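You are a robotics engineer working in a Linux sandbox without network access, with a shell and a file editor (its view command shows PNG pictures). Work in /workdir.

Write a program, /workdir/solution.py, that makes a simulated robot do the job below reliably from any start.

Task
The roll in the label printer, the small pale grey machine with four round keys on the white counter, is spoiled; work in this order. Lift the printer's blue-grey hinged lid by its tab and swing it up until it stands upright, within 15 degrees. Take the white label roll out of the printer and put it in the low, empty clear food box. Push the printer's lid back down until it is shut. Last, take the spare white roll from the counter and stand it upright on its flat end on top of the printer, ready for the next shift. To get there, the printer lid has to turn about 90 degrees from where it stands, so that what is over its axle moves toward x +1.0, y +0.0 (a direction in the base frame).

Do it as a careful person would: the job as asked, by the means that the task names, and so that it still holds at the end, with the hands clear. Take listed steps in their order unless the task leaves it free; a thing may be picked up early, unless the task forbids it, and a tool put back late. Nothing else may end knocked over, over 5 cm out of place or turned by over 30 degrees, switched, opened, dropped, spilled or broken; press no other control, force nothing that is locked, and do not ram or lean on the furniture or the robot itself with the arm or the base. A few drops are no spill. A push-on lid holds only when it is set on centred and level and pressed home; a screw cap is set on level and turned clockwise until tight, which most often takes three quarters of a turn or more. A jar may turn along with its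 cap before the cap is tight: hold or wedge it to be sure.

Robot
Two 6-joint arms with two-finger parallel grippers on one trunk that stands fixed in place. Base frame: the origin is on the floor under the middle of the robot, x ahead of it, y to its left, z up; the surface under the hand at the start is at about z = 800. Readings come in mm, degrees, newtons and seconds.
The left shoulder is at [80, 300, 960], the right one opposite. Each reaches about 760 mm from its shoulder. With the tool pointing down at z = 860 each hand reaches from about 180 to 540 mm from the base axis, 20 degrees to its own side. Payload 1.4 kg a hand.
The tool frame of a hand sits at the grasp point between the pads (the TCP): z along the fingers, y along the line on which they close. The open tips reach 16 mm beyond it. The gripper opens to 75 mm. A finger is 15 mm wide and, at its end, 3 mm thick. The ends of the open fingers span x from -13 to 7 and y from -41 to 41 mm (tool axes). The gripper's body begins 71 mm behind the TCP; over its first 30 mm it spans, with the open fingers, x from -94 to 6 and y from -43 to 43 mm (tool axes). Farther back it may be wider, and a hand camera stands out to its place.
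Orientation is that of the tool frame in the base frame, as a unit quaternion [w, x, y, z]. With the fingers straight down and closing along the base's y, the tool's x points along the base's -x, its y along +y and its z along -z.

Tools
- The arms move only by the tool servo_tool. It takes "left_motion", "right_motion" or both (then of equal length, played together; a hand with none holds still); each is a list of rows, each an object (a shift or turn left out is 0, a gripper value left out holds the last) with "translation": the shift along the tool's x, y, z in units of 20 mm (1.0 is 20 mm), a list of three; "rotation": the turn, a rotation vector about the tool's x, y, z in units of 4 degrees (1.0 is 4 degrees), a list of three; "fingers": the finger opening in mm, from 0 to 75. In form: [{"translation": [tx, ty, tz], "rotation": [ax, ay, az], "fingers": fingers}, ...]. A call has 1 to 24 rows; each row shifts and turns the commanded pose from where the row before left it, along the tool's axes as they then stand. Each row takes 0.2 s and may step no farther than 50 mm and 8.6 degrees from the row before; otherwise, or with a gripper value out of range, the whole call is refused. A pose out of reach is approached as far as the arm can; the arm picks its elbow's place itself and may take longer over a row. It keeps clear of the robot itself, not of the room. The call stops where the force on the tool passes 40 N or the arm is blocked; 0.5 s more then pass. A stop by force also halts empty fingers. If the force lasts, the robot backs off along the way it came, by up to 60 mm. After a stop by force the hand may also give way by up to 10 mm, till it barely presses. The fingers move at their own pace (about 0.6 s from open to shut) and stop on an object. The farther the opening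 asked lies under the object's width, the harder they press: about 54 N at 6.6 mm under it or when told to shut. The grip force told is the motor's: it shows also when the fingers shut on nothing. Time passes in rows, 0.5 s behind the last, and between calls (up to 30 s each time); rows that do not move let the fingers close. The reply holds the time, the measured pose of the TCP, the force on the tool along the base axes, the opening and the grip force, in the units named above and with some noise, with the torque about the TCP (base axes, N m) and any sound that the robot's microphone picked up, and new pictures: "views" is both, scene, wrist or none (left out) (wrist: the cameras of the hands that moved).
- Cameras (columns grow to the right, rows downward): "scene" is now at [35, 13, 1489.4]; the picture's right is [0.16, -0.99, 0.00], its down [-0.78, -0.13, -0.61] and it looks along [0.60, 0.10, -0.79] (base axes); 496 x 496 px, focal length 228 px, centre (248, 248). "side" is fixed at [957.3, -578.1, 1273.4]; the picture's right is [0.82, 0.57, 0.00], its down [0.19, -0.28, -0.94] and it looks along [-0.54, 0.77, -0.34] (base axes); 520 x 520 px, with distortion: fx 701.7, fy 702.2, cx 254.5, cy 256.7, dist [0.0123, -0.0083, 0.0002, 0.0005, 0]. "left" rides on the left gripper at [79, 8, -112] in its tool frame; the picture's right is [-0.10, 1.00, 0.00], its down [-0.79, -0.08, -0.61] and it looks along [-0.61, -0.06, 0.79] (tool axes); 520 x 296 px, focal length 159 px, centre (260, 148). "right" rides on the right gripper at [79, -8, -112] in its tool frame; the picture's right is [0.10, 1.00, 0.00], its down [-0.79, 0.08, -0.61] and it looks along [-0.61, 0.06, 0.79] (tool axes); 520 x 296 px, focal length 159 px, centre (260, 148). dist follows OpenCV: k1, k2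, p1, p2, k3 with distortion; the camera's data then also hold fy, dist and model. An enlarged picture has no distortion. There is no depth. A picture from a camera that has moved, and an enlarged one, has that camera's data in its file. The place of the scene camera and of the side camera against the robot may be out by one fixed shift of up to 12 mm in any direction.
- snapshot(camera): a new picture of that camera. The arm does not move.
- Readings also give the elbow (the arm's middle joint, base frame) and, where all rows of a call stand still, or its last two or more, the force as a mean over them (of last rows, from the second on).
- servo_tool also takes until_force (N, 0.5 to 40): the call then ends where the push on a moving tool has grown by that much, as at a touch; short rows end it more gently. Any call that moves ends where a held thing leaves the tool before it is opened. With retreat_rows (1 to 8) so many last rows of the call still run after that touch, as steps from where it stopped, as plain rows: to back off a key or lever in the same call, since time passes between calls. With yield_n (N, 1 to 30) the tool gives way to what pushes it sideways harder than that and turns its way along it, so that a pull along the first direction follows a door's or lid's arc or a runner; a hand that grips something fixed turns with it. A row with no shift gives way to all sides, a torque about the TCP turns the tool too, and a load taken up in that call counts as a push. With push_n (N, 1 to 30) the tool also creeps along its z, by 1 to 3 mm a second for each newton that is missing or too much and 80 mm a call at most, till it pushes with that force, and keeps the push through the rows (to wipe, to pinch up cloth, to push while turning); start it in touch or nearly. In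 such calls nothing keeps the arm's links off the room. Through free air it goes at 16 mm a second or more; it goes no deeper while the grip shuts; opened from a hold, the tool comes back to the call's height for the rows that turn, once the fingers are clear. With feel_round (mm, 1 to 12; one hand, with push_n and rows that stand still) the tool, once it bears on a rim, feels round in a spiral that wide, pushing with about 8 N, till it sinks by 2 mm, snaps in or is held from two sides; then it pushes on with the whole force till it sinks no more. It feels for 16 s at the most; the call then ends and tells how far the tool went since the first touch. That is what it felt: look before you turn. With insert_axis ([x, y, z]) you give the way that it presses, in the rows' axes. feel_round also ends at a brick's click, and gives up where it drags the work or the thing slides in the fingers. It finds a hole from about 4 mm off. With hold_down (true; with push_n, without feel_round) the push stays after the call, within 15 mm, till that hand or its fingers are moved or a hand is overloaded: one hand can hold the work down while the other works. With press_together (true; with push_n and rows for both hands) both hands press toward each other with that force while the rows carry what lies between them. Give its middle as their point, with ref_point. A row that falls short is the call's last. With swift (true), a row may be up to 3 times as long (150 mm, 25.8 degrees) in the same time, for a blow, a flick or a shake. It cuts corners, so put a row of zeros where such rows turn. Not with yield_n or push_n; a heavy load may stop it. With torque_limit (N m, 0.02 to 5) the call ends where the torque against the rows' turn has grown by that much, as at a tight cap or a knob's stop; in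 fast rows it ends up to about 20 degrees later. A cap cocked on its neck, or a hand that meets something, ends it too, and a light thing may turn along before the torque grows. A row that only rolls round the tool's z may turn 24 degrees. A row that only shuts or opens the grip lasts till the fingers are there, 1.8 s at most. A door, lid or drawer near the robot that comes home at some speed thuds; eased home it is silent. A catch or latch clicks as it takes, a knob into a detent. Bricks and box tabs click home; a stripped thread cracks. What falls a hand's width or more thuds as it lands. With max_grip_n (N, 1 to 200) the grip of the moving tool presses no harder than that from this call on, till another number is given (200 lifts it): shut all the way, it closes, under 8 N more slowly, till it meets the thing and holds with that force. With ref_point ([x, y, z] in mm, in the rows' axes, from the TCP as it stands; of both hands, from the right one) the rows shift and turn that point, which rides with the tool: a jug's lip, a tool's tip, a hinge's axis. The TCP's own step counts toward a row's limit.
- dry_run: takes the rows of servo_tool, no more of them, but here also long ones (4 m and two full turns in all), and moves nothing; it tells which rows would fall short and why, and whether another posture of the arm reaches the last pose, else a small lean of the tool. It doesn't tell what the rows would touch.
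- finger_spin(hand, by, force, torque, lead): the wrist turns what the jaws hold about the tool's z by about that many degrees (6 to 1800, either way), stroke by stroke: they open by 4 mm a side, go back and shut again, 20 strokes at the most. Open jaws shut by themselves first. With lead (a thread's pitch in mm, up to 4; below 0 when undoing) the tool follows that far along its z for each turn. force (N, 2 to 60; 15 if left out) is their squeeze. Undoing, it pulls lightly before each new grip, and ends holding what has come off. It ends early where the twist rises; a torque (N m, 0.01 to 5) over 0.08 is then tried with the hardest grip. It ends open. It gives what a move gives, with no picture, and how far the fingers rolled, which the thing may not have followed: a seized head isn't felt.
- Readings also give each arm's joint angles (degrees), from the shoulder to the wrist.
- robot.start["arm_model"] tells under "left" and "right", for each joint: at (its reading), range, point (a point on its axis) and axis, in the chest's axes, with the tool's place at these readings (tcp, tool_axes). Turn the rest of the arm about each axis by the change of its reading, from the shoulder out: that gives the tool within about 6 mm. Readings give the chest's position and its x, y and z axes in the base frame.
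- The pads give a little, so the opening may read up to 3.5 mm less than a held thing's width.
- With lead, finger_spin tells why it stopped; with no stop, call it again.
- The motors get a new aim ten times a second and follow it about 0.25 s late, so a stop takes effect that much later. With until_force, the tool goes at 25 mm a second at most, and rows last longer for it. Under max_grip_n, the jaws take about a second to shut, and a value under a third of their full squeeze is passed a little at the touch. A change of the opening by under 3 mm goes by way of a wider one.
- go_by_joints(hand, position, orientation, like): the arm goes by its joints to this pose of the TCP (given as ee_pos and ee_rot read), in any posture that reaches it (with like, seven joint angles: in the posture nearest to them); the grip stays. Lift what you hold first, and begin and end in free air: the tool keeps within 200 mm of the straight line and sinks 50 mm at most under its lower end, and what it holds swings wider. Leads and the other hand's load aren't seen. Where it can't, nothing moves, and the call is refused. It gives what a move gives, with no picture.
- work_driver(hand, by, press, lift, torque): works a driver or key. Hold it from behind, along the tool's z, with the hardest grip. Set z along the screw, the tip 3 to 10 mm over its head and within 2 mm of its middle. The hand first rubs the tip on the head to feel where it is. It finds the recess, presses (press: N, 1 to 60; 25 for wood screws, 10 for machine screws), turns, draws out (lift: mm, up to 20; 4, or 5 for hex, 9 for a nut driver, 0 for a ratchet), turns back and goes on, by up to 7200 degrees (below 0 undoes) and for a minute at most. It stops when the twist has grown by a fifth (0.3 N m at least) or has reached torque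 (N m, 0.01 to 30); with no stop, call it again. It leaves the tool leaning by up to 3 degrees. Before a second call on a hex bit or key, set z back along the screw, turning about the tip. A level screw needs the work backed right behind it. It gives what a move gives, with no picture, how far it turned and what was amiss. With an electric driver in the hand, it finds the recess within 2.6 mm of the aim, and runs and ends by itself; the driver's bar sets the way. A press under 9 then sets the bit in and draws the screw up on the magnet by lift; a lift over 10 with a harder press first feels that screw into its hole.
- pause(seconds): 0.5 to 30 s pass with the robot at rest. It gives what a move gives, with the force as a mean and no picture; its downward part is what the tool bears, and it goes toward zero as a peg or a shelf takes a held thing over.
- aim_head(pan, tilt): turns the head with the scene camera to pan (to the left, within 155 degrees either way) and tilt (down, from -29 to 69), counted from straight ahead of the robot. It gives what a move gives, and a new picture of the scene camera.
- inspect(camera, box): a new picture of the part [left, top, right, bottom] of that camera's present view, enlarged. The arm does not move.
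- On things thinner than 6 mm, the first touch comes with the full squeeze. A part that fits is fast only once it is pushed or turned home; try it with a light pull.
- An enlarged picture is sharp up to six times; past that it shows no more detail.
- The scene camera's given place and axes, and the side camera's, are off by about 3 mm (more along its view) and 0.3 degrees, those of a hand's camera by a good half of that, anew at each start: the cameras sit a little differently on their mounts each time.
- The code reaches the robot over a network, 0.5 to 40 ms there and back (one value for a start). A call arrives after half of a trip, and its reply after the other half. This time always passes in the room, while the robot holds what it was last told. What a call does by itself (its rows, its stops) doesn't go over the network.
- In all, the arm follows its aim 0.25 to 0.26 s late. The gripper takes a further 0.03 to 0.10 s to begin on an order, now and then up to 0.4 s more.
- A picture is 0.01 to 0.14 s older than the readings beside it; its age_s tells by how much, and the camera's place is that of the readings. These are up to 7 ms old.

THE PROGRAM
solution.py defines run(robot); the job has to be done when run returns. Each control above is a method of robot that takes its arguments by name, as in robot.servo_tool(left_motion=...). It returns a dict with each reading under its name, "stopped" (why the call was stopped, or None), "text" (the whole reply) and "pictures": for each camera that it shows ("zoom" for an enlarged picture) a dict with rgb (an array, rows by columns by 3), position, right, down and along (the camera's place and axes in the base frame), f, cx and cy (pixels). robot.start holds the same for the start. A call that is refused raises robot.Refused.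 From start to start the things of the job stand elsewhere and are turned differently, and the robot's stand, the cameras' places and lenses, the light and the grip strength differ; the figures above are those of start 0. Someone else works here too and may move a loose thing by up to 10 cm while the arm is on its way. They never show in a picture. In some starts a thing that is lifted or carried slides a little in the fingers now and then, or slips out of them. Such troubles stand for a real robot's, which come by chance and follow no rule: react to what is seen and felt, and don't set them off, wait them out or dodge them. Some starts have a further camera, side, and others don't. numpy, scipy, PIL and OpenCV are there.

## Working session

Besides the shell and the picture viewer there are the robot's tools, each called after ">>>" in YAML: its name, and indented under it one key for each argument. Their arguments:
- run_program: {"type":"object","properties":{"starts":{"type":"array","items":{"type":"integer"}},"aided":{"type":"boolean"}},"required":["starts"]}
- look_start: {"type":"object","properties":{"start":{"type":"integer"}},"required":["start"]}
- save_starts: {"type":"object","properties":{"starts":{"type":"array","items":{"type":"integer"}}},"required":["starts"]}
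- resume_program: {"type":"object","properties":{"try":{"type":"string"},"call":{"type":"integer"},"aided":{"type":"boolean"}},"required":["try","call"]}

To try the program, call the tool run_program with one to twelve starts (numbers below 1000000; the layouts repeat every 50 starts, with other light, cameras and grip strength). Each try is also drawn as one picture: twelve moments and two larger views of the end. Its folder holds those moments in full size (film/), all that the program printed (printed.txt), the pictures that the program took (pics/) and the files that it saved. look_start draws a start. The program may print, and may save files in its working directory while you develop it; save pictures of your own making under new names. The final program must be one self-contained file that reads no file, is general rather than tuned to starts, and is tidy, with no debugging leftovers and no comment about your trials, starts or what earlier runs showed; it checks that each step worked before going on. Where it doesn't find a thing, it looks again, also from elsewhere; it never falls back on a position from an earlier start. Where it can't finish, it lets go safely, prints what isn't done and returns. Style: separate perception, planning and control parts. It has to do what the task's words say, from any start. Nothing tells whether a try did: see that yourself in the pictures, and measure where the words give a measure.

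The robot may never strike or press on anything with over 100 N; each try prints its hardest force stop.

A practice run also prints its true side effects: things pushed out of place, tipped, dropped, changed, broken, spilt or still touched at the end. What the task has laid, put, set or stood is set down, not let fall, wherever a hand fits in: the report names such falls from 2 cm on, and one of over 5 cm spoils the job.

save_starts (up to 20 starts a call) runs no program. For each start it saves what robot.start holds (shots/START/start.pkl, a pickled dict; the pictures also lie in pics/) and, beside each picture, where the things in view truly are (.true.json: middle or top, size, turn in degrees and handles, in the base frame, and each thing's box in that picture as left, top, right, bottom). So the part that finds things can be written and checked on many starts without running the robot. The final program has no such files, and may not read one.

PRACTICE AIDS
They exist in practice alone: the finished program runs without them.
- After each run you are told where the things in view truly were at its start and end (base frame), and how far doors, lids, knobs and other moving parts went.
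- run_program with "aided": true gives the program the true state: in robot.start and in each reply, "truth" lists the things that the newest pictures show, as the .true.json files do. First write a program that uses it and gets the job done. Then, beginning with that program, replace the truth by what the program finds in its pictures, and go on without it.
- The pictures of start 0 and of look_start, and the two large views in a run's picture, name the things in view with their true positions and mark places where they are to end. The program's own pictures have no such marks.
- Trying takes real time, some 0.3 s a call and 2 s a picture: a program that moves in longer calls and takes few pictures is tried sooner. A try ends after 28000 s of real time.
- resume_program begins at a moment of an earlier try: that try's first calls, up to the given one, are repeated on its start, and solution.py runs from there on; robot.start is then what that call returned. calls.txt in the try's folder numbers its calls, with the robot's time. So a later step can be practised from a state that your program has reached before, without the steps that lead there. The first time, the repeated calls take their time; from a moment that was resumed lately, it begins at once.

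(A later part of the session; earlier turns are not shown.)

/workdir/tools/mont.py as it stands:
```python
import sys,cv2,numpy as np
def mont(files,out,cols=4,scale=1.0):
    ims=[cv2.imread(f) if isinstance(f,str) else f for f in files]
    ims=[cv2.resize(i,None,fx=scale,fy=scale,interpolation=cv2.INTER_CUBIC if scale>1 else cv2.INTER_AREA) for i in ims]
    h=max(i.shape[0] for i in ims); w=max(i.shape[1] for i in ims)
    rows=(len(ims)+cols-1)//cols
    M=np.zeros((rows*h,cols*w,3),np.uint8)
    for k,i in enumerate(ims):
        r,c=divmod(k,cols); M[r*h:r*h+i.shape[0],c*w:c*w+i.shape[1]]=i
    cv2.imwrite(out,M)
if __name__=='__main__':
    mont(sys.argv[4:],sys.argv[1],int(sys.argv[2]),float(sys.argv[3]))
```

View /workdir/view/a.png

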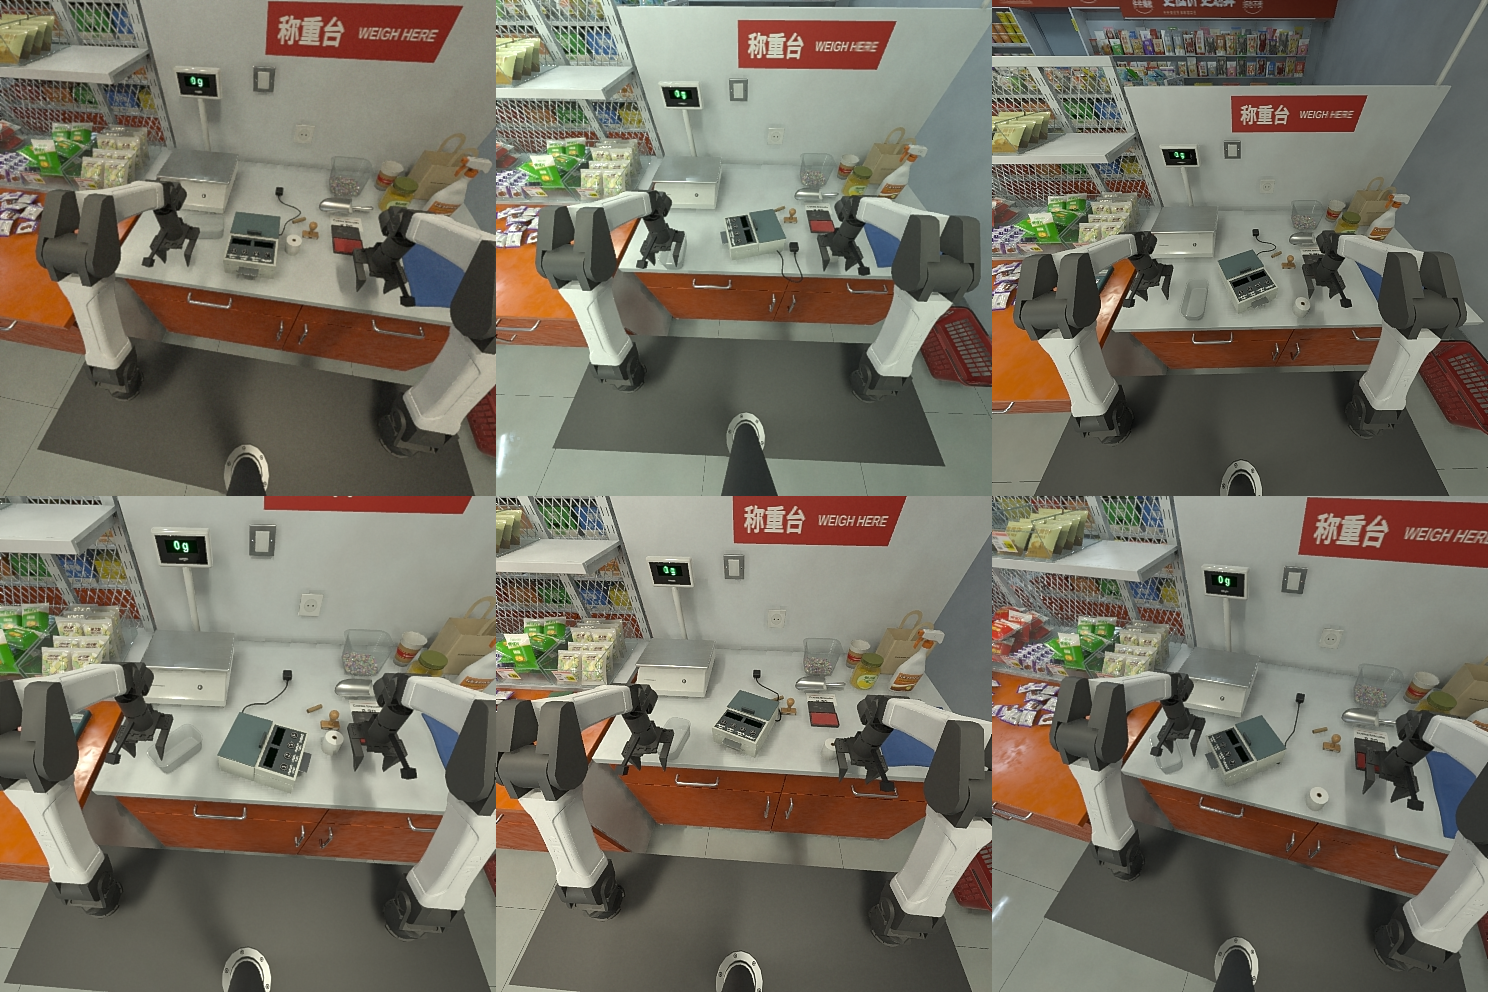

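View /workdir/view/b.png

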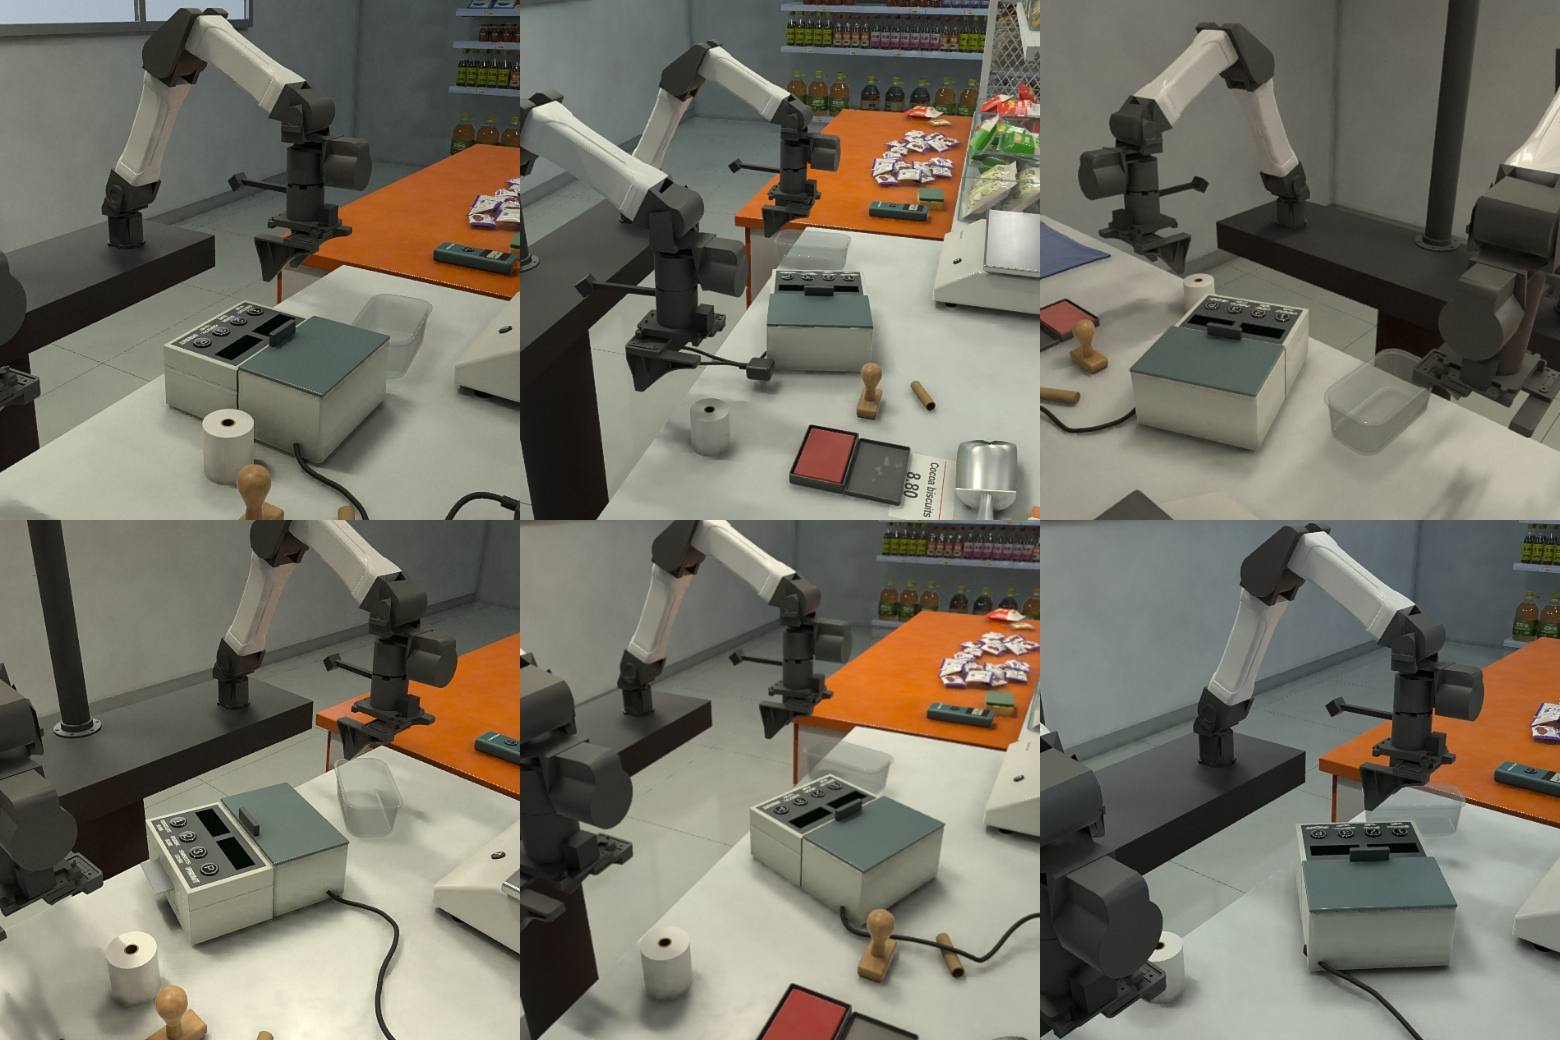

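>>> save_starts:
  starts: [30,31,32,33,34,35,36,37,38,39,40,41,42,43,44,45,46,47,48,49]

```text
shots/30: start.pkl, pics/000_scene.true.json, pics/000_right.true.json, pics/000_left.true.json, pics/000_side.true.json
shots/31: start.pkl, pics/000_scene.true.json, pics/000_right.true.json, pics/000_left.true.json, pics/000_side.true.json
shots/32: start.pkl, pics/000_scene.true.json, pics/000_right.true.json, pics/000_left.true.json, pics/000_side.true.json
shots/33: start.pkl, pics/000_scene.true.json, pics/000_right.true.json, pics/000_left.true.json, pics/000_side.true.json
shots/34: start.pkl, pics/000_scene.true.json, pics/000_right.true.json, pics/000_left.true.json, pics/000_side.true.json
shots/35: start.pkl, pics/000_scene.true.json, pics/000_right.true.json, pics/000_left.true.json, pics/000_side.true.json
shots/36: start.pkl, pics/000_scene.true.json, pics/000_right.true.json, pics/000_left.true.json, pics/000_side.true.json
shots/37: start.pkl, pics/000_scene.true.json, pics/000_right.true.json, pics/000_left.true.json, pics/000_side.true.json
shots/38: start.pkl, pics/000_scene.true.json, pics/000_right.true.json, pics/000_left.true.json, pics/000_side.true.json
shots/39: start.pkl, pics/000_scene.true.json, pics/000_right.true.json, pics/000_left.true.json, pics/000_side.true.json
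shots/40: start.pkl, pics/000_scene.true.json, pics/000_right.true.json, pics/000_left.true.json, pics/000_side.true.json
shots/41: start.pkl, pics/000_scene.true.json, pics/000_right.true.json, pics/000_left.true.json, pics/000_side.true.json
shots/42: start.pkl, pics/000_scene.true.json, pics/000_right.true.json, pics/000_left.true.json, pics/000_side.true.json
shots/43: start.pkl, pics/000_scene.true.json, pics/000_right.true.json, pics/000_left.true.json, pics/000_side.true.json
shots/44: start.pkl, pics/000_scene.true.json, pics/000_right.true.json, pics/000_left.true.json, pics/000_side.true.json
shots/45: start.pkl, pics/000_scene.true.json, pics/000_right.true.json, pics/000_left.true.json, pics/000_side.true.json
shots/46: start.pkl, pics/000_scene.true.json, pics/000_right.true.json, pics/000_left.true.json, pics/000_side.true.json
shots/47: start.pkl, pics/000_scene.true.json, pics/000_right.true.json, pics/000_left.true.json, pics/000_side.true.json
shots/48: start.pkl, pics/000_scene.true.json, pics/000_right.true.json, pics/000_left.true.json, pics/000_side.true.json
shots/49: start.pkl, pics/000_scene.true.json, pics/000_right.true.json, pics/000_left.true.json, pics/000_side.true.json
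```

```bash
cd /workdir; cat > tools/lay.py <<'E'
import json,pickle,glob,os,sys,numpy as np
def truth(s):
    T={}
    for f in sorted(glob.glob(f'/workdir/shots/{s}/pics/*.true.json')):
        for t in json.load(open(f))['things']: T.setdefault(t['name'],t)
    return T
def start(s): return pickle.load(open(f'/workdir/shots/{s}/start.pkl','rb'))
if __name__=='__main__':
  for s in range(50):
    T=truth(s); st=start(s)
    p=T['label printer']; l=T['printer lid']; r=T.get('label roll',{}); b=T.get('sample box',{})
    c=np.array(l['centre'][:2]); d=min(np.hypot(c[0]-60,c[1]-300),np.hypot(c[0]-60,c[1]+300))
    print(s,'side' in st['pictures'],'lid',l['centre'][:2],'head',p['yaw']+90,'d%.0f'%d,'roll',r.get('centre',[0,0])[:2],'box',b.get('centre',[0,0])[:2],b.get('yaw'),'stamp',T.get('rubber stamp',{}).get('centre',[0,0])[:2],p['size'],p['foot_top_z'][0])
E
python3 tools/lay.py | sed 's/\.0//g'
```

```text
0 True lid [592, 70] head 0 d580 roll [570, -72] box [601, 271] 99 stamp [650, -140] [170, 245, 85] 800
1 True lid [590, -64] head -76 d580 roll [502, -339] box [489, 300] -176 stamp [700, -190] [170, 245, 85] 800
2 True lid [549, -13] head 23 d567 roll [378, -240] box [417, 168] -3 stamp [600, -240] [170, 245, 85] 800
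3 True lid [546, -5] head 1 d569 roll [519, -187] box [561, 231] 74 stamp [600, -190] [170, 245, 85] 800
4 True lid [542, 20] head 0 d557 roll [534, -211] box [459, 386] 40 stamp [600, -190] [170, 245, 85] 800
5 True lid [564, 13] head 18 d580 roll [470, -345] box [477, 318] -56 stamp [650, -240] [170, 245, 85] 800
6 True lid [637, -36] head -30 d635 roll [449, -230] box [461, 287] -97 stamp [700, -190] [170, 245, 85] 800
7 True lid [471, 31] head 73 d491 roll [511, -230] box [455, 243] -41 stamp [600, -240] [170, 245, 85] 800
8 True lid [525, 19] head 7 d543 roll [456, -252] box [475, 398] 26 stamp [600, -190] [170, 245, 85] 800
9 True lid [491, 62] head 3 d492 roll [472, -134] box [473, 274] -49 stamp [550, -140] [170, 245, 85] 800
10 True lid [598, -115] head 9 d569 roll [602, -279] box [490, 251] -21 stamp [700, -290] [170, 245, 85] 800
11 True lid [592, 20] head 0 d601 roll [508, -148] box [511, 334] -122 stamp [650, -190] [170, 245, 85] 800
12 True lid [473, -40] head -9 d488 roll [417, -243] box [515, 240] -77 stamp [550, -190] [170, 245, 85] 800
13 True lid [690, 7] head -22 d695 roll [546, -273] box [552, 287] 169 stamp [750, -140] [170, 245, 85] 800
14 True lid [596, 3] head 1 d613 roll [491, -274] box [587, 273] -99 stamp [650, -140] [170, 245, 85] 800
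15 True lid [630, -3] head -2 d643 roll [536, -348] box [539, 290] 21 stamp [700, -190] [170, 245, 85] 800
16 True lid [488, -49] head -14 d496 roll [440, -270] box [501, 275] 141 stamp [600, -140] [170, 245, 85] 800
17 True lid [645, -54] head -4 d635 roll [461, -340] box [560, 289] 164 stamp [700, -290] [170, 245, 85] 800
18 True lid [554, 17] head -6 d569 roll [563, -131] box [550, 309] -122 stamp [650, -140] [170, 245, 85] 800
19 True lid [562, -77] head -51 d549 roll [499, -253] box [496, 258] -91 stamp [700, -290] [170, 245, 85] 800
20 True lid [493, -34] head -11 d508 roll [419, -300] box [461, 364] -59 stamp [600, -190] [170, 245, 85] 800
21 True lid [557, 30] head 5 d566 roll [466, -128] box [407, 271] 158 stamp [600, -190] [170, 245, 85] 800
22 True lid [592, 143] head 28 d555 roll [417, -189] box [537, 383] -6 stamp [650, -190] [170, 245, 85] 800
23 True lid [569, -38] head -29 d572 roll [487, -187] box [535, 307] -158 stamp [650, -190] [170, 245, 85] 800
24 True lid [497, 101] head 56 d480 roll [468, -286] box [456, 305] 172 stamp [600, -190] [170, 245, 85] 800
25 True lid [582, 17] head -3 d594 roll [511, -247] box [472, 355] 81 stamp [650, -140] [170, 245, 85] 800
26 True lid [571, 31] head -18 d577 roll [477, -181] box [584, 318] 121 stamp [650, -140] [170, 245, 85] 800
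27 True lid [604, 93] head 23 d582 roll [576, -205] box [487, 309] 129 stamp [700, -190] [170, 245, 85] 800
28 True lid [591, 153] head 23 d551 roll [421, -319] box [531, 363] -172 stamp [650, -190] [170, 245, 85] 800
29 True lid [518, 73] head -50 d511 roll [368, -143] box [415, 377] -142 stamp [600, -190] [170, 245, 85] 800
30 True lid [573, 11] head 21 d589 roll [565, -208] box [472, 304] -166 stamp [650, -190] [170, 245, 85] 800
31 True lid [582, -37] head -36 d585 roll [444, -309] box [630, 249] 32 stamp [700, -190] [170, 245, 85] 800
32 True lid [574, 122] head 73 d544 roll [570, -158] box [484, 358] 154 stamp [650, -140] [170, 245, 85] 800
33 True lid [648, -64] head -17 d634 roll [504, -234] box [586, 228] -75 stamp [750, -240] [170, 245, 85] 800
34 True lid [485, 13] head 38 d513 roll [478, -339] box [455, 242] 117 stamp [600, -240] [170, 245, 85] 800
35 True lid [488, -29] head -13 d507 roll [357, -204] box [518, 270] 108 stamp [550, -190] [170, 245, 85] 800
36 True lid [487, -98] head 73 d472 roll [503, -351] box [577, 326] -114 stamp [650, -240] [170, 245, 85] 800
37 True lid [559, 55] head 3 d556 roll [375, -87] box [486, 342] 171 stamp [600, -140] [170, 245, 85] 800
38 True lid [535, 12] head -17 d555 roll [412, -341] box [483, 263] 49 stamp [600, -190] [170, 245, 85] 800
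39 True lid [550, 51] head 14 d550 roll [469, -242] box [504, 360] -15 stamp [600, -190] [170, 245, 85] 800
40 True lid [542, -30] head 0 d552 roll [519, -178] box [405, 177] -122 stamp [600, -240] [170, 245, 85] 800
41 True lid [560, -48] head -8 d560 roll [592, -225] box [439, 249] -144 stamp [650, -240] [170, 245, 85] 800
42 True lid [543, -30] head -28 d553 roll [422, -305] box [506, 322] 127 stamp [650, -190] [170, 245, 85] 800
43 True lid [578, -6] head 15 d596 roll [466, -289] box [529, 313] 44 stamp [650, -240] [170, 245, 85] 800
44 True lid [514, -103] head -53 d495 roll [440, -323] box [586, 236] 11 stamp [650, -240] [170, 245, 85] 800
45 True lid [602, 37] head -14 d602 roll [483, -282] box [538, 286] -6 stamp [700, -190] [170, 245, 85] 800
46 True lid [477, 52] head 3 d485 roll [354, -245] box [484, 313] 152 stamp [600, -190] [170, 245, 85] 800
47 True lid [665, 11] head -3 d670 roll [467, -331] box [589, 233] -144 stamp [700, -190] [170, 245, 85] 800
48 True lid [494, 100] head 13 d478 roll [433, -151] box [411, 280] -4 stamp [600, -140] [170, 245, 85] 800
49 True lid [492, -6] head -75 d523 roll [423, -134] box [578, 365] 105 stamp [600, -140] [170, 245, 85] 800
```

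```bash
cd /workdir; mkdir -p dev; cat > dev/base.py <<'E'
import math, pickle, time
import numpy as np, cv2
from scipy.spatial.transform import Rotation as Rot
np.set_printoptions(precision=1, suppress=True, linewidth=200)
def quat_R(q): return Rot.from_quat([q[1],q[2],q[3],q[0]]).as_matrix()
def unit(v): v=np.asarray(v,float); return v/np.linalg.norm(v)
def rotv(v): return Rot.from_rotvec(np.radians(v)).as_matrix()
def ang(R): return np.degrees(Rot.from_matrix(R).as_rotvec())
DOWN=np.diag([-1.,1,-1])
def tool_R(head,tilt,roll=0):
    return rotv([0,0,head])@rotv([0,-tilt,0])@DOWN@rotv([0,0,roll])
class Arm:
    def __init__(s,robot,side):
        s.robot=robot; s.side=side; s.r=robot.start; s.cp,s.cR=s.pose()
    def pose(s): return np.array(s.r[s.side+'_ee_pos']),quat_R(s.r[s.side+'_ee_rot'])
    def rows(s,way,step=30,turn=6,fingers=None):
        rows=[]; p,R=s.cp,s.cR
        for (p1,R1) in way:
            p0,R0=p,R; a=ang(R0.T@R1); n=max(1,math.ceil(max(np.linalg.norm(p1-p0)/step,np.linalg.norm(a)/turn)))
            for k in range(1,n+1):
                pk=p0+(p1-p0)*k/n; Rk=R0@rotv(a*k/n)
                row={'translation':(R.T@(pk-p)/20).tolist(),'rotation':(ang(R.T@Rk)/4).tolist()}
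                if fingers is not None: row['fingers']=fingers
                rows.append(row); p,R=pk,Rk
        s.cp,s.cR=p,R
        return rows
    def go(s,way,step=30,turn=6,fingers=None,tag='',**kw):
        rows=s.rows([(np.array(p,float),R) for p,R in way],step,turn,fingers)
        while rows:
            s.r=s.robot.servo_tool(**{s.side+'_motion':rows[:24]},**kw); rows=rows[24:]
            if s.r['stopped']: print('STOP',s.r['stopped']); break
        s.show(tag); return s.r
    def show(s,tag=''):
        p,R=s.pose(); r=s.r
        print(tag,s.side,'t',r['time_s'],'cmd',s.cp,'got',p,'err',p-s.cp,ang(R@s.cR.T),'F',r[s.side+'_wrist_force'],'T',r[s.side+'_torque'],'w',r[s.side+'_grip_width'],r[s.side+'_grasp_force'],'q',r[s.side+'_joint angles'])
    def still(s,n=2,fingers=None,**kw): return s.go([(s.cp,s.cR)]*n,fingers=fingers,**kw)
def project(c,P):
    d=np.asarray(P,float)-c['position']; z=d@c['along']
    return np.stack([c['cx']+c['f']*(d@c['right'])/z,c['cy']+c['f']*(d@c['down'])/z],-1)
def thing(r,name):
    return [t for t in r['truth'] if t['name']==name]
def zoom(robot,cam,c,P,half):
    u,v=project(c,P)
    return robot.inspect(camera=cam,box=[int(u-half),int(v-half),int(u+half),int(v+half)])
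E
cat > dev/e1.py <<'E'
def run(robot):
    s=robot.start
    print(type(s['truth']), str(s['truth'])[:300])
    L=Arm(robot,'left'); R=Arm(robot,'right')
    for i in range(3): L.still(tag='still')
    print(L.r['text'])
    L.go([([330,380,1020],DOWN)],tag='up'); L.still(); L.still()
    R.go([([330,-380,1020],DOWN)],tag='up'); R.still()
    r=robot.snapshot(camera='scene'); c=r['pictures']['scene']
    print(r.keys())
    pr=thing(s,'label printer')[0]['centre']
    z=zoom(robot,'scene',c,pr,42); print(z['text']); print({k:(v.shape if k=='rgb' else v) for k,v in z['pictures']['zoom'].items()})
    zoom(robot,'scene',c,thing(s,'sample box')[0]['centre'],42)
    zoom(robot,'scene',c,thing(s,'label roll')[0]['centre'],42)
    z=robot.inspect(camera='scene',box=[150,170,370,310]);print({k:(v.shape if k=='rgb' else v) for k,v in z['pictures']['zoom'].items()})
    c=s['pictures']['side']; zoom(robot,'side',c,pr,130)
    tab=np.array(thing(s,'printer lid')[0]['handles'][0])
    zoom(robot,'side',c,tab,45)
    L.go([(tab+[-60,40,110],tool_R(-25,30))],tag='above'); L.still(views='wrist')
    z=robot.inspect(camera='left',box=[130,20,390,280]);print({k:(v.shape if k=='rgb' else v) for k,v in z['pictures']['zoom'].items()})
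    L.go([(tab+[0,0,70],tool_R(0,20))],tag='above',fingers=30); L.still(views='both')
    z=robot.inspect(camera='left',box=[130,20,390,280])
    zoom(robot,'side',c,tab+[0,0,120],130)
    print(robot.dry_run(left_motion=[{'translation':[-10,0,0]}])['text'])
E
cat dev/base.py dev/e1.py > solution.py
```

```text
(no output)
```

>>> run_program:
  starts: [4]
  aided: true

```text
start 4: the program ran to its end; ended at 16 s after 23 calls; force stops 0; side effects: none; picture: runs/004_start4/film.png
truly, at the start (base frame, mm): printer lid middle [542.0, 20.0, 889.0], turned to -0.0 degrees (shut 0.0, open 105.0); sample box middle [459.0, 386.0, 830.0], turned 40.0 degrees; label roll middle [534.0, -211.0, 829.0], turned -60.0 degrees; label printer middle [477.0, 20.0, 842.0], turned -90.0 degrees; ink pad middle [600.0, -330.0, 808.0], turned -90.0 degrees; biscuit price key middle [418.0, 76.0, 887.0], slid to -0.0 (shut 0.0, open 2.0); rubber stamp middle [600.0, -190.0, 839.0], turned -90.0 degrees; rusk price key middle [418.0, 39.0, 887.0], slid to -0.0 (shut 0.0, open 2.0); print key middle [418.0, -36.0, 887.0], slid to -0.0 (shut 0.0, open 2.0); sweets price key middle [418.0, 1.0, 887.0], slid to -0.0 (shut 0.0, open 2.0); shop scale tare button middle [696.0, 260.0, 864.0], slid to -0.0 (shut 0.0, open 2.0); left counter drawer middle [520.0, 160.0, 645.0], slid to 0.0 (shut 0.0, open 380.0); old price card middle [697.0, -340.0, 800.0], turned -90.0 degrees; empty roll core middle [675.0, -145.0, 808.0], turned -150.0 degrees; right counter drawer middle [520.0, -520.0, 645.0], slid to 0.0 (shut 0.0, open 380.0); label printer cord middle [694.0, -99.0, 812.0]
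truly, at the end (base frame, mm): printer lid middle [542.0, 20.0, 889.0], turned to -0.0 degrees (shut 0.0, open 105.0); sample box middle [459.0, 386.0, 830.0], turned 40.0 degrees; label roll middle [534.0, -211.0, 829.0], turned -60.0 degrees; label printer middle [477.0, 20.0, 842.0], turned -90.0 degrees; rusk price key middle [418.0, 39.0, 887.0], slid to -0.0 (shut 0.0, open 2.0); sweets price key middle [418.0, 1.0, 887.0], slid to -0.0 (shut 0.0, open 2.0); biscuit price key middle [418.0, 76.0, 887.0], slid to -0.0 (shut 0.0, open 2.0); print key middle [418.0, -36.0, 887.0], slid to -0.0 (shut 0.0, open 2.0); rubber stamp middle [600.0, -190.0, 839.0], turned -90.0 degrees; label printer cord middle [694.0, -99.0, 812.0]; empty roll core middle [675.0, -145.0, 808.0], turned -150.0 degrees; ink pad middle [600.0, -330.0, 808.0], turned -90.0 degrees; shop scale tare button middle [696.0, 260.0, 864.0], slid to -0.0 (shut 0.0, open 2.0); left counter drawer middle [520.0, 160.0, 645.0], slid to 0.0 (shut 0.0, open 380.0); label printer plug middle [820.0, -50.0, 821.0], turned -90.0 degrees; microfibre cloth middle [521.0, -681.0, 803.0], its own corners [[355.0, -511.0, 803.0], [353.0, -835.0, 804.0], [676.0, -843.0, 803.0], [678.0, -520.0, 805.0]], 100% lying open
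truly, parts that move: printer lid turns from 0 (shut) to 105 (open) degrees: -0 at the start, -0 to -0 on the way, -0 at the end; biscuit price key slides from 0 (shut) to 2 (open) mm: -0 at the start, -0 to -0 on the way, -0 at the end; rusk price key slides from 0 (shut) to 2 (open) mm: -0 at the start, -0 to -0 on the way, -0 at the end; print key slides from 0 (shut) to 2 (open) mm: -0 at the start, -0 to -0 on the way, -0 at the end; sweets price key slides from 0 (shut) to 2 (open) mm: -0 at the start, -0 to -0 on the way, -0 at the end; shop scale tare button slides from 0 (shut) to 2 (open) mm: -0 at the start, -0 to -0 on the way, -0 at the end; left counter drawer slides from 0 (shut) to 380 (open) mm: 0 at the start, 0 to 0 on the way, 0 at the end; right counter drawer slides from 0 (shut) to 380 (open) mm: 0 at the start, 0 to 0 on the way, 0 at the end
 err [ 0.3  0.  -3.5] [-0.   0.7  0. ] F [0.8, 0.1, -1.3] T [0.03, -0.05, -0.01] w 75.0 0.1 q [-14.1, 12.6, 0.0, 82.4, 85.7, 90.2, -14.1]
 left t 6.4 cmd [ 330.  380. 1020.] got [ 330.3  380.  1016.5] err [ 0.3  0.  -3.5] [-0.   0.7  0. ] F [1.7, -0.6, -0.4] T [0.05, -0.01, 0.03] w 75.0 0.0 q [-14.1, 12.6, 0.0, 82.4, 85.7, 90.2, -14.1]
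up right t 8.2 cmd [ 330. -380. 1020.] got [ 330.6 -379.4 1015.2] err [ 0.6  0.6 -4.8] [-0.3  0.8  0. ] F [-0.3, 0.9, -2.5] T [-0.04, -0.03, -0.06] w 75.0 0.1 q [-13.9, 12.7, 0.0, 82.5, 85.5, 90.5, -13.9]
 right t 9.1 cmd [ 330. -380. 1020.] got [ 330.6 -379.4 1015.2] err [ 0.6  0.6 -4.8] [-0.3  0.8  0. ] F [0.5, 0.9, -1.7] T [-0.02, -0.03, -0.05] w 75.0 0.1 q [-13.9, 12.7, 0.0, 82.5, 85.5, 90.5, -13.9]
dict_keys(['stopped', 'text', 'taken', 'truth', 'pictures'])
5.90 times; it has an f, cx and cy of its own
{'position': array([  28.3,   15.7, 1482.4]), 'right': array([ 0.2, -1. ,  0. ]), 'down': array([-0.8, -0.2, -0.5]), 'along': array([ 0.5,  0.1, -0.8]), 'f': 1416.3, 'cx': 88.6, 'cy': 301.1, 'age_s': 0.04, 'rgb': (496, 496, 3)}
{'position': array([  28.3,   15.7, 1482.4]), 'right': array([ 0.2, -1. ,  0. ]), 'down': array([-0.8, -0.2, -0.5]), 'along': array([ 0.5,  0.1, -0.8]), 'f': 540.8, 'cx': 220.9, 'cy': 266.0, 'age_s': 0.03, 'rgb': (496, 496, 3)}
above left t 12.2 cmd [ 437.   60. 1011.] got [ 434.7   60.9 1013.1] err [-2.3  0.9  2.1] [-0.2  0.1 -0.2] F [-7.2, 5.8, -4.4] T [-0.02, 0.05, -0.09] w 75.0 0.0 q [33.2, 20.7, 0.0, 74.8, 54.7, 93.8, 7.1]
 left t 13.1 cmd [ 437.   60. 1011.] got [ 434.6   60.7 1013.3] err [-2.4  0.7  2.3] [-0.2  0.1 -0.3] F [-3.7, 3.0, -1.9] T [-0.01, 0.04, -0.06] w 75.0 0.0 q [33.3, 20.7, 0.0, 74.8, 54.7, 93.7, 7.1]
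{'position': array([ 325.2,  120.9, 1071.4]), 'right': array([0.5, 0.9, 0. ]), 'down': array([ 0.3, -0.2,  0.9]), 'along': array([ 0.8, -0.4, -0.4]), 'f': 180.7, 'cx': 260.0, 'cy': 145.7, 'age_s': 0.024, 'rgb': (296, 520, 3)}
above left t 14.7 cmd [497.  20. 971.] got [488.3  24.9 976.9] err [-8.7  4.9  5.9] [-0.6 -1.3 -3.9] F [3.0, -1.1, -0.5] T [0.04, 0.1, -0.08] w 29.6 0.0 q [33.6, 58.6, 0.0, 16.6, 85.8, 99.9, 28.1]
 left t 15.6 cmd [497.  20. 971.] got [487.7  25.6 975.1] err [-9.3  5.6  4.1] [-0.3 -1.  -4. ] F [2.0, 0.1, -0.4] T [0.0, 0.04, -0.06] w 29.6 0.0 q [33.6, 58.5, 0.0, 17.3, 85.6, 99.9, 28.0]
left hand would fall short: row 1 (row 1: the arm can't take that pose from this posture; short by 200.0 mm and 0.0 degrees; no clear posture reaches the last pose from here)
```

```bash
cd /workdir; ls runs/004_start4 runs/004_start4/pics; head -c 2500 runs/004_start4/printed.txt; cat runs/004_start4/calls.txt | cut -c1-150 | head -30; python3 tools/mont.py view/a.png 3 1 $(ls runs/004_start4/pics/*zoom*.png)
```

```text
runs/004_start4:
calls.txt
film
film.png
pics
printed.txt
solution.py

runs/004_start4/pics:
000_left.json
000_left.png
000_right.json
000_right.png
000_scene.json
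000_scene.png
000_side.json
000_side.png
010_scene.json
010_scene.png
011_zoom.json
011_zoom.png
012_zoom.json
012_zoom.png
013_zoom.json
013_zoom.png
014_zoom.json
014_zoom.png
015_zoom.json
015_zoom.png
016_zoom.json
016_zoom.png
018_left.json
018_left.png
019_zoom.json
019_zoom.png
022_left.json
022_left.png
022_scene.json
022_scene.png
023_zoom.json
023_zoom.png
024_zoom.json
024_zoom.png
<class 'list'> [{'name': 'printer lid', 'centre': [542.0, 20.0, 889.0], 'handles': [[497.0, 20.0, 901.0]], 'moves': 'turns', 'axis': [0.0, 1.0, 0.0], 'pivot': [601.0, 20.0, 888.0], 'now': -0.0, 'shut_open': [0.0, 105.0]}, {'name': 'sample box', 'centre': [459.0, 386.0, 830.0], 'size': [162.0, 90.0, 61.0], 'yaw': 4
still left t 1.0 cmd [396.7 299.7 885.6] got [396.7 299.5 885.6] err [ 0.  -0.2  0. ] [-0.   0.  -0.1] F [0.3, -0.6, 0.3] T [0.02, -0.03, -0.03] w 75.0 0.0 q [0.3, 26.7, 0.0, 93.2, 60.1, 90.4, -0.3]
still left t 1.9 cmd [396.7 299.7 885.6] got [396.7 299.5 885.6] err [ 0.  -0.2  0. ] [-0.   0.  -0.1] F [-0.2, 0.6, 0.3] T [-0.01, 0.02, -0.02] w 75.0 0.0 q [0.3, 26.7, 0.0, 93.2, 60.1, 90.4, -0.3]
still left t 2.9 cmd [396.7 299.7 885.6] got [396.7 299.5 885.6] err [ 0.  -0.2  0. ] [-0.   0.  -0.1] F [-0.3, 0.7, 0.5] T [0.02, -0.01, 0.01] w 75.0 0.0 q [0.3, 26.7, 0.0, 93.2, 60.1, 90.4, -0.3]
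time_s: 2.9
left_ee_pos: [396.7, 299.5, 885.6]
left_ee_rot: [0.0, 0.005, 1.0, 0.003]
left_wrist_force: [-0.3, 0.7, 0.5]
left_mean force: [-0.3, -0.13, -0.24]
left_torque: [0.02, -0.01, 0.01]
left_grip_width: 75.0
left_grasp_force: 0.0
left_joint angles: [0.3, 26.7, 0.0, 93.2, 60.1, 90.4, -0.3]
left_elbow: [199.2, 299.0, 1195.9]
right_ee_pos: [396.7, -302.6, 884.3]
right_ee_rot: [0.0, 0.0, 1.0, -0.003]
right_wrist_force: [-0.1, 0.7, 0.0]
right_mean force: [0.21, -0.07, 0.06]
right_torque: [0.02, 0.0, 0.03]
right_grip_width: 75.0
right_grasp_force: 0.1
right_joint angles: [-0.3, 26.8, 0.0, 93.4, 59.9, 90.3, -0.3]
right_elbow: [199.0, -300.9, 1195.9]
left joints allow a turn about the tool's z of: [120.0, -120.0]
chest position: [0.1, 0.0, 959.9]
chest axes: [[1.0, 0.0, 0.0], [0.0, 1.0, 0.0], [0.0, 0.0, 1.0]]
head pan, tilt: [12.0, 57.5]
up left t 4.6 cmd [ 330.  380. 1020.] got [ 330.3  380.  1016.3] err [ 0.3  0.  -3.7] [-0.   0.8  0. ] F [-2.7, -1.8, -3.9] T [0.04, -0.04, 0.02] w 75.0 0.1 q [-14.1, 12.7, 0.0, 82.4, 85.7, 90.2, -14.2]
 left t 5.5 cmd [ 330.  380. 1020.] got [ 330.3  380.  1016.5] err [ 0.3  0.  -3.5] [-0.   0.7  0. ] F [0.8, 0.1, -1.3] T [0.03, -0.05, -0.01] w 75.0 0.1 q [-14.1, 12.6, 0.0, 82.4, 85.7, 90.2, -14.1]
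 left t 6.4 cmd [ 330.  380. 1020.] got [ 330.3  380.  1016.5] err [ 0.3  0.  -3.5] [-0.   0.7  0. ] F [1.7, -0.6, -0.4] T [0.05, -0.01, 0.03] w 75.0 0.0 q [-14.1, 12.6, 0.0, 82.4, 85.7, 90.2, -14.1]
up right t 8.2 cmd [ 330. -380. 1020.] got [ 330.6 -379.4 1015.2] err [ 0.6  0.6 -4.8] [-0.3  0.8  0. ] F [-0.3, 0.9, -2.5] T [-0.04, -0.01 1.0 s servo_tool
2 1.9 s servo_tool
3 2.9 s servo_tool
4 4.6 s servo_tool
5 5.5 s servo_tool
6 6.4 s servo_tool
7 8.2 s servo_tool
8 9.1 s servo_tool
9 9.1 s snapshot
10 9.1 s inspect
11 9.2 s inspect
12 9.2 s inspect
13 9.2 s inspect
14 9.2 s inspect
15 9.3 s inspect
16 12.2 s servo_tool
17 13.1 s servo_tool
18 13.2 s inspect
19 14.7 s servo_tool
20 15.6 s servo_tool
21 15.7 s inspect
22 15.7 s inspect
23 15.7 s dry_run
```

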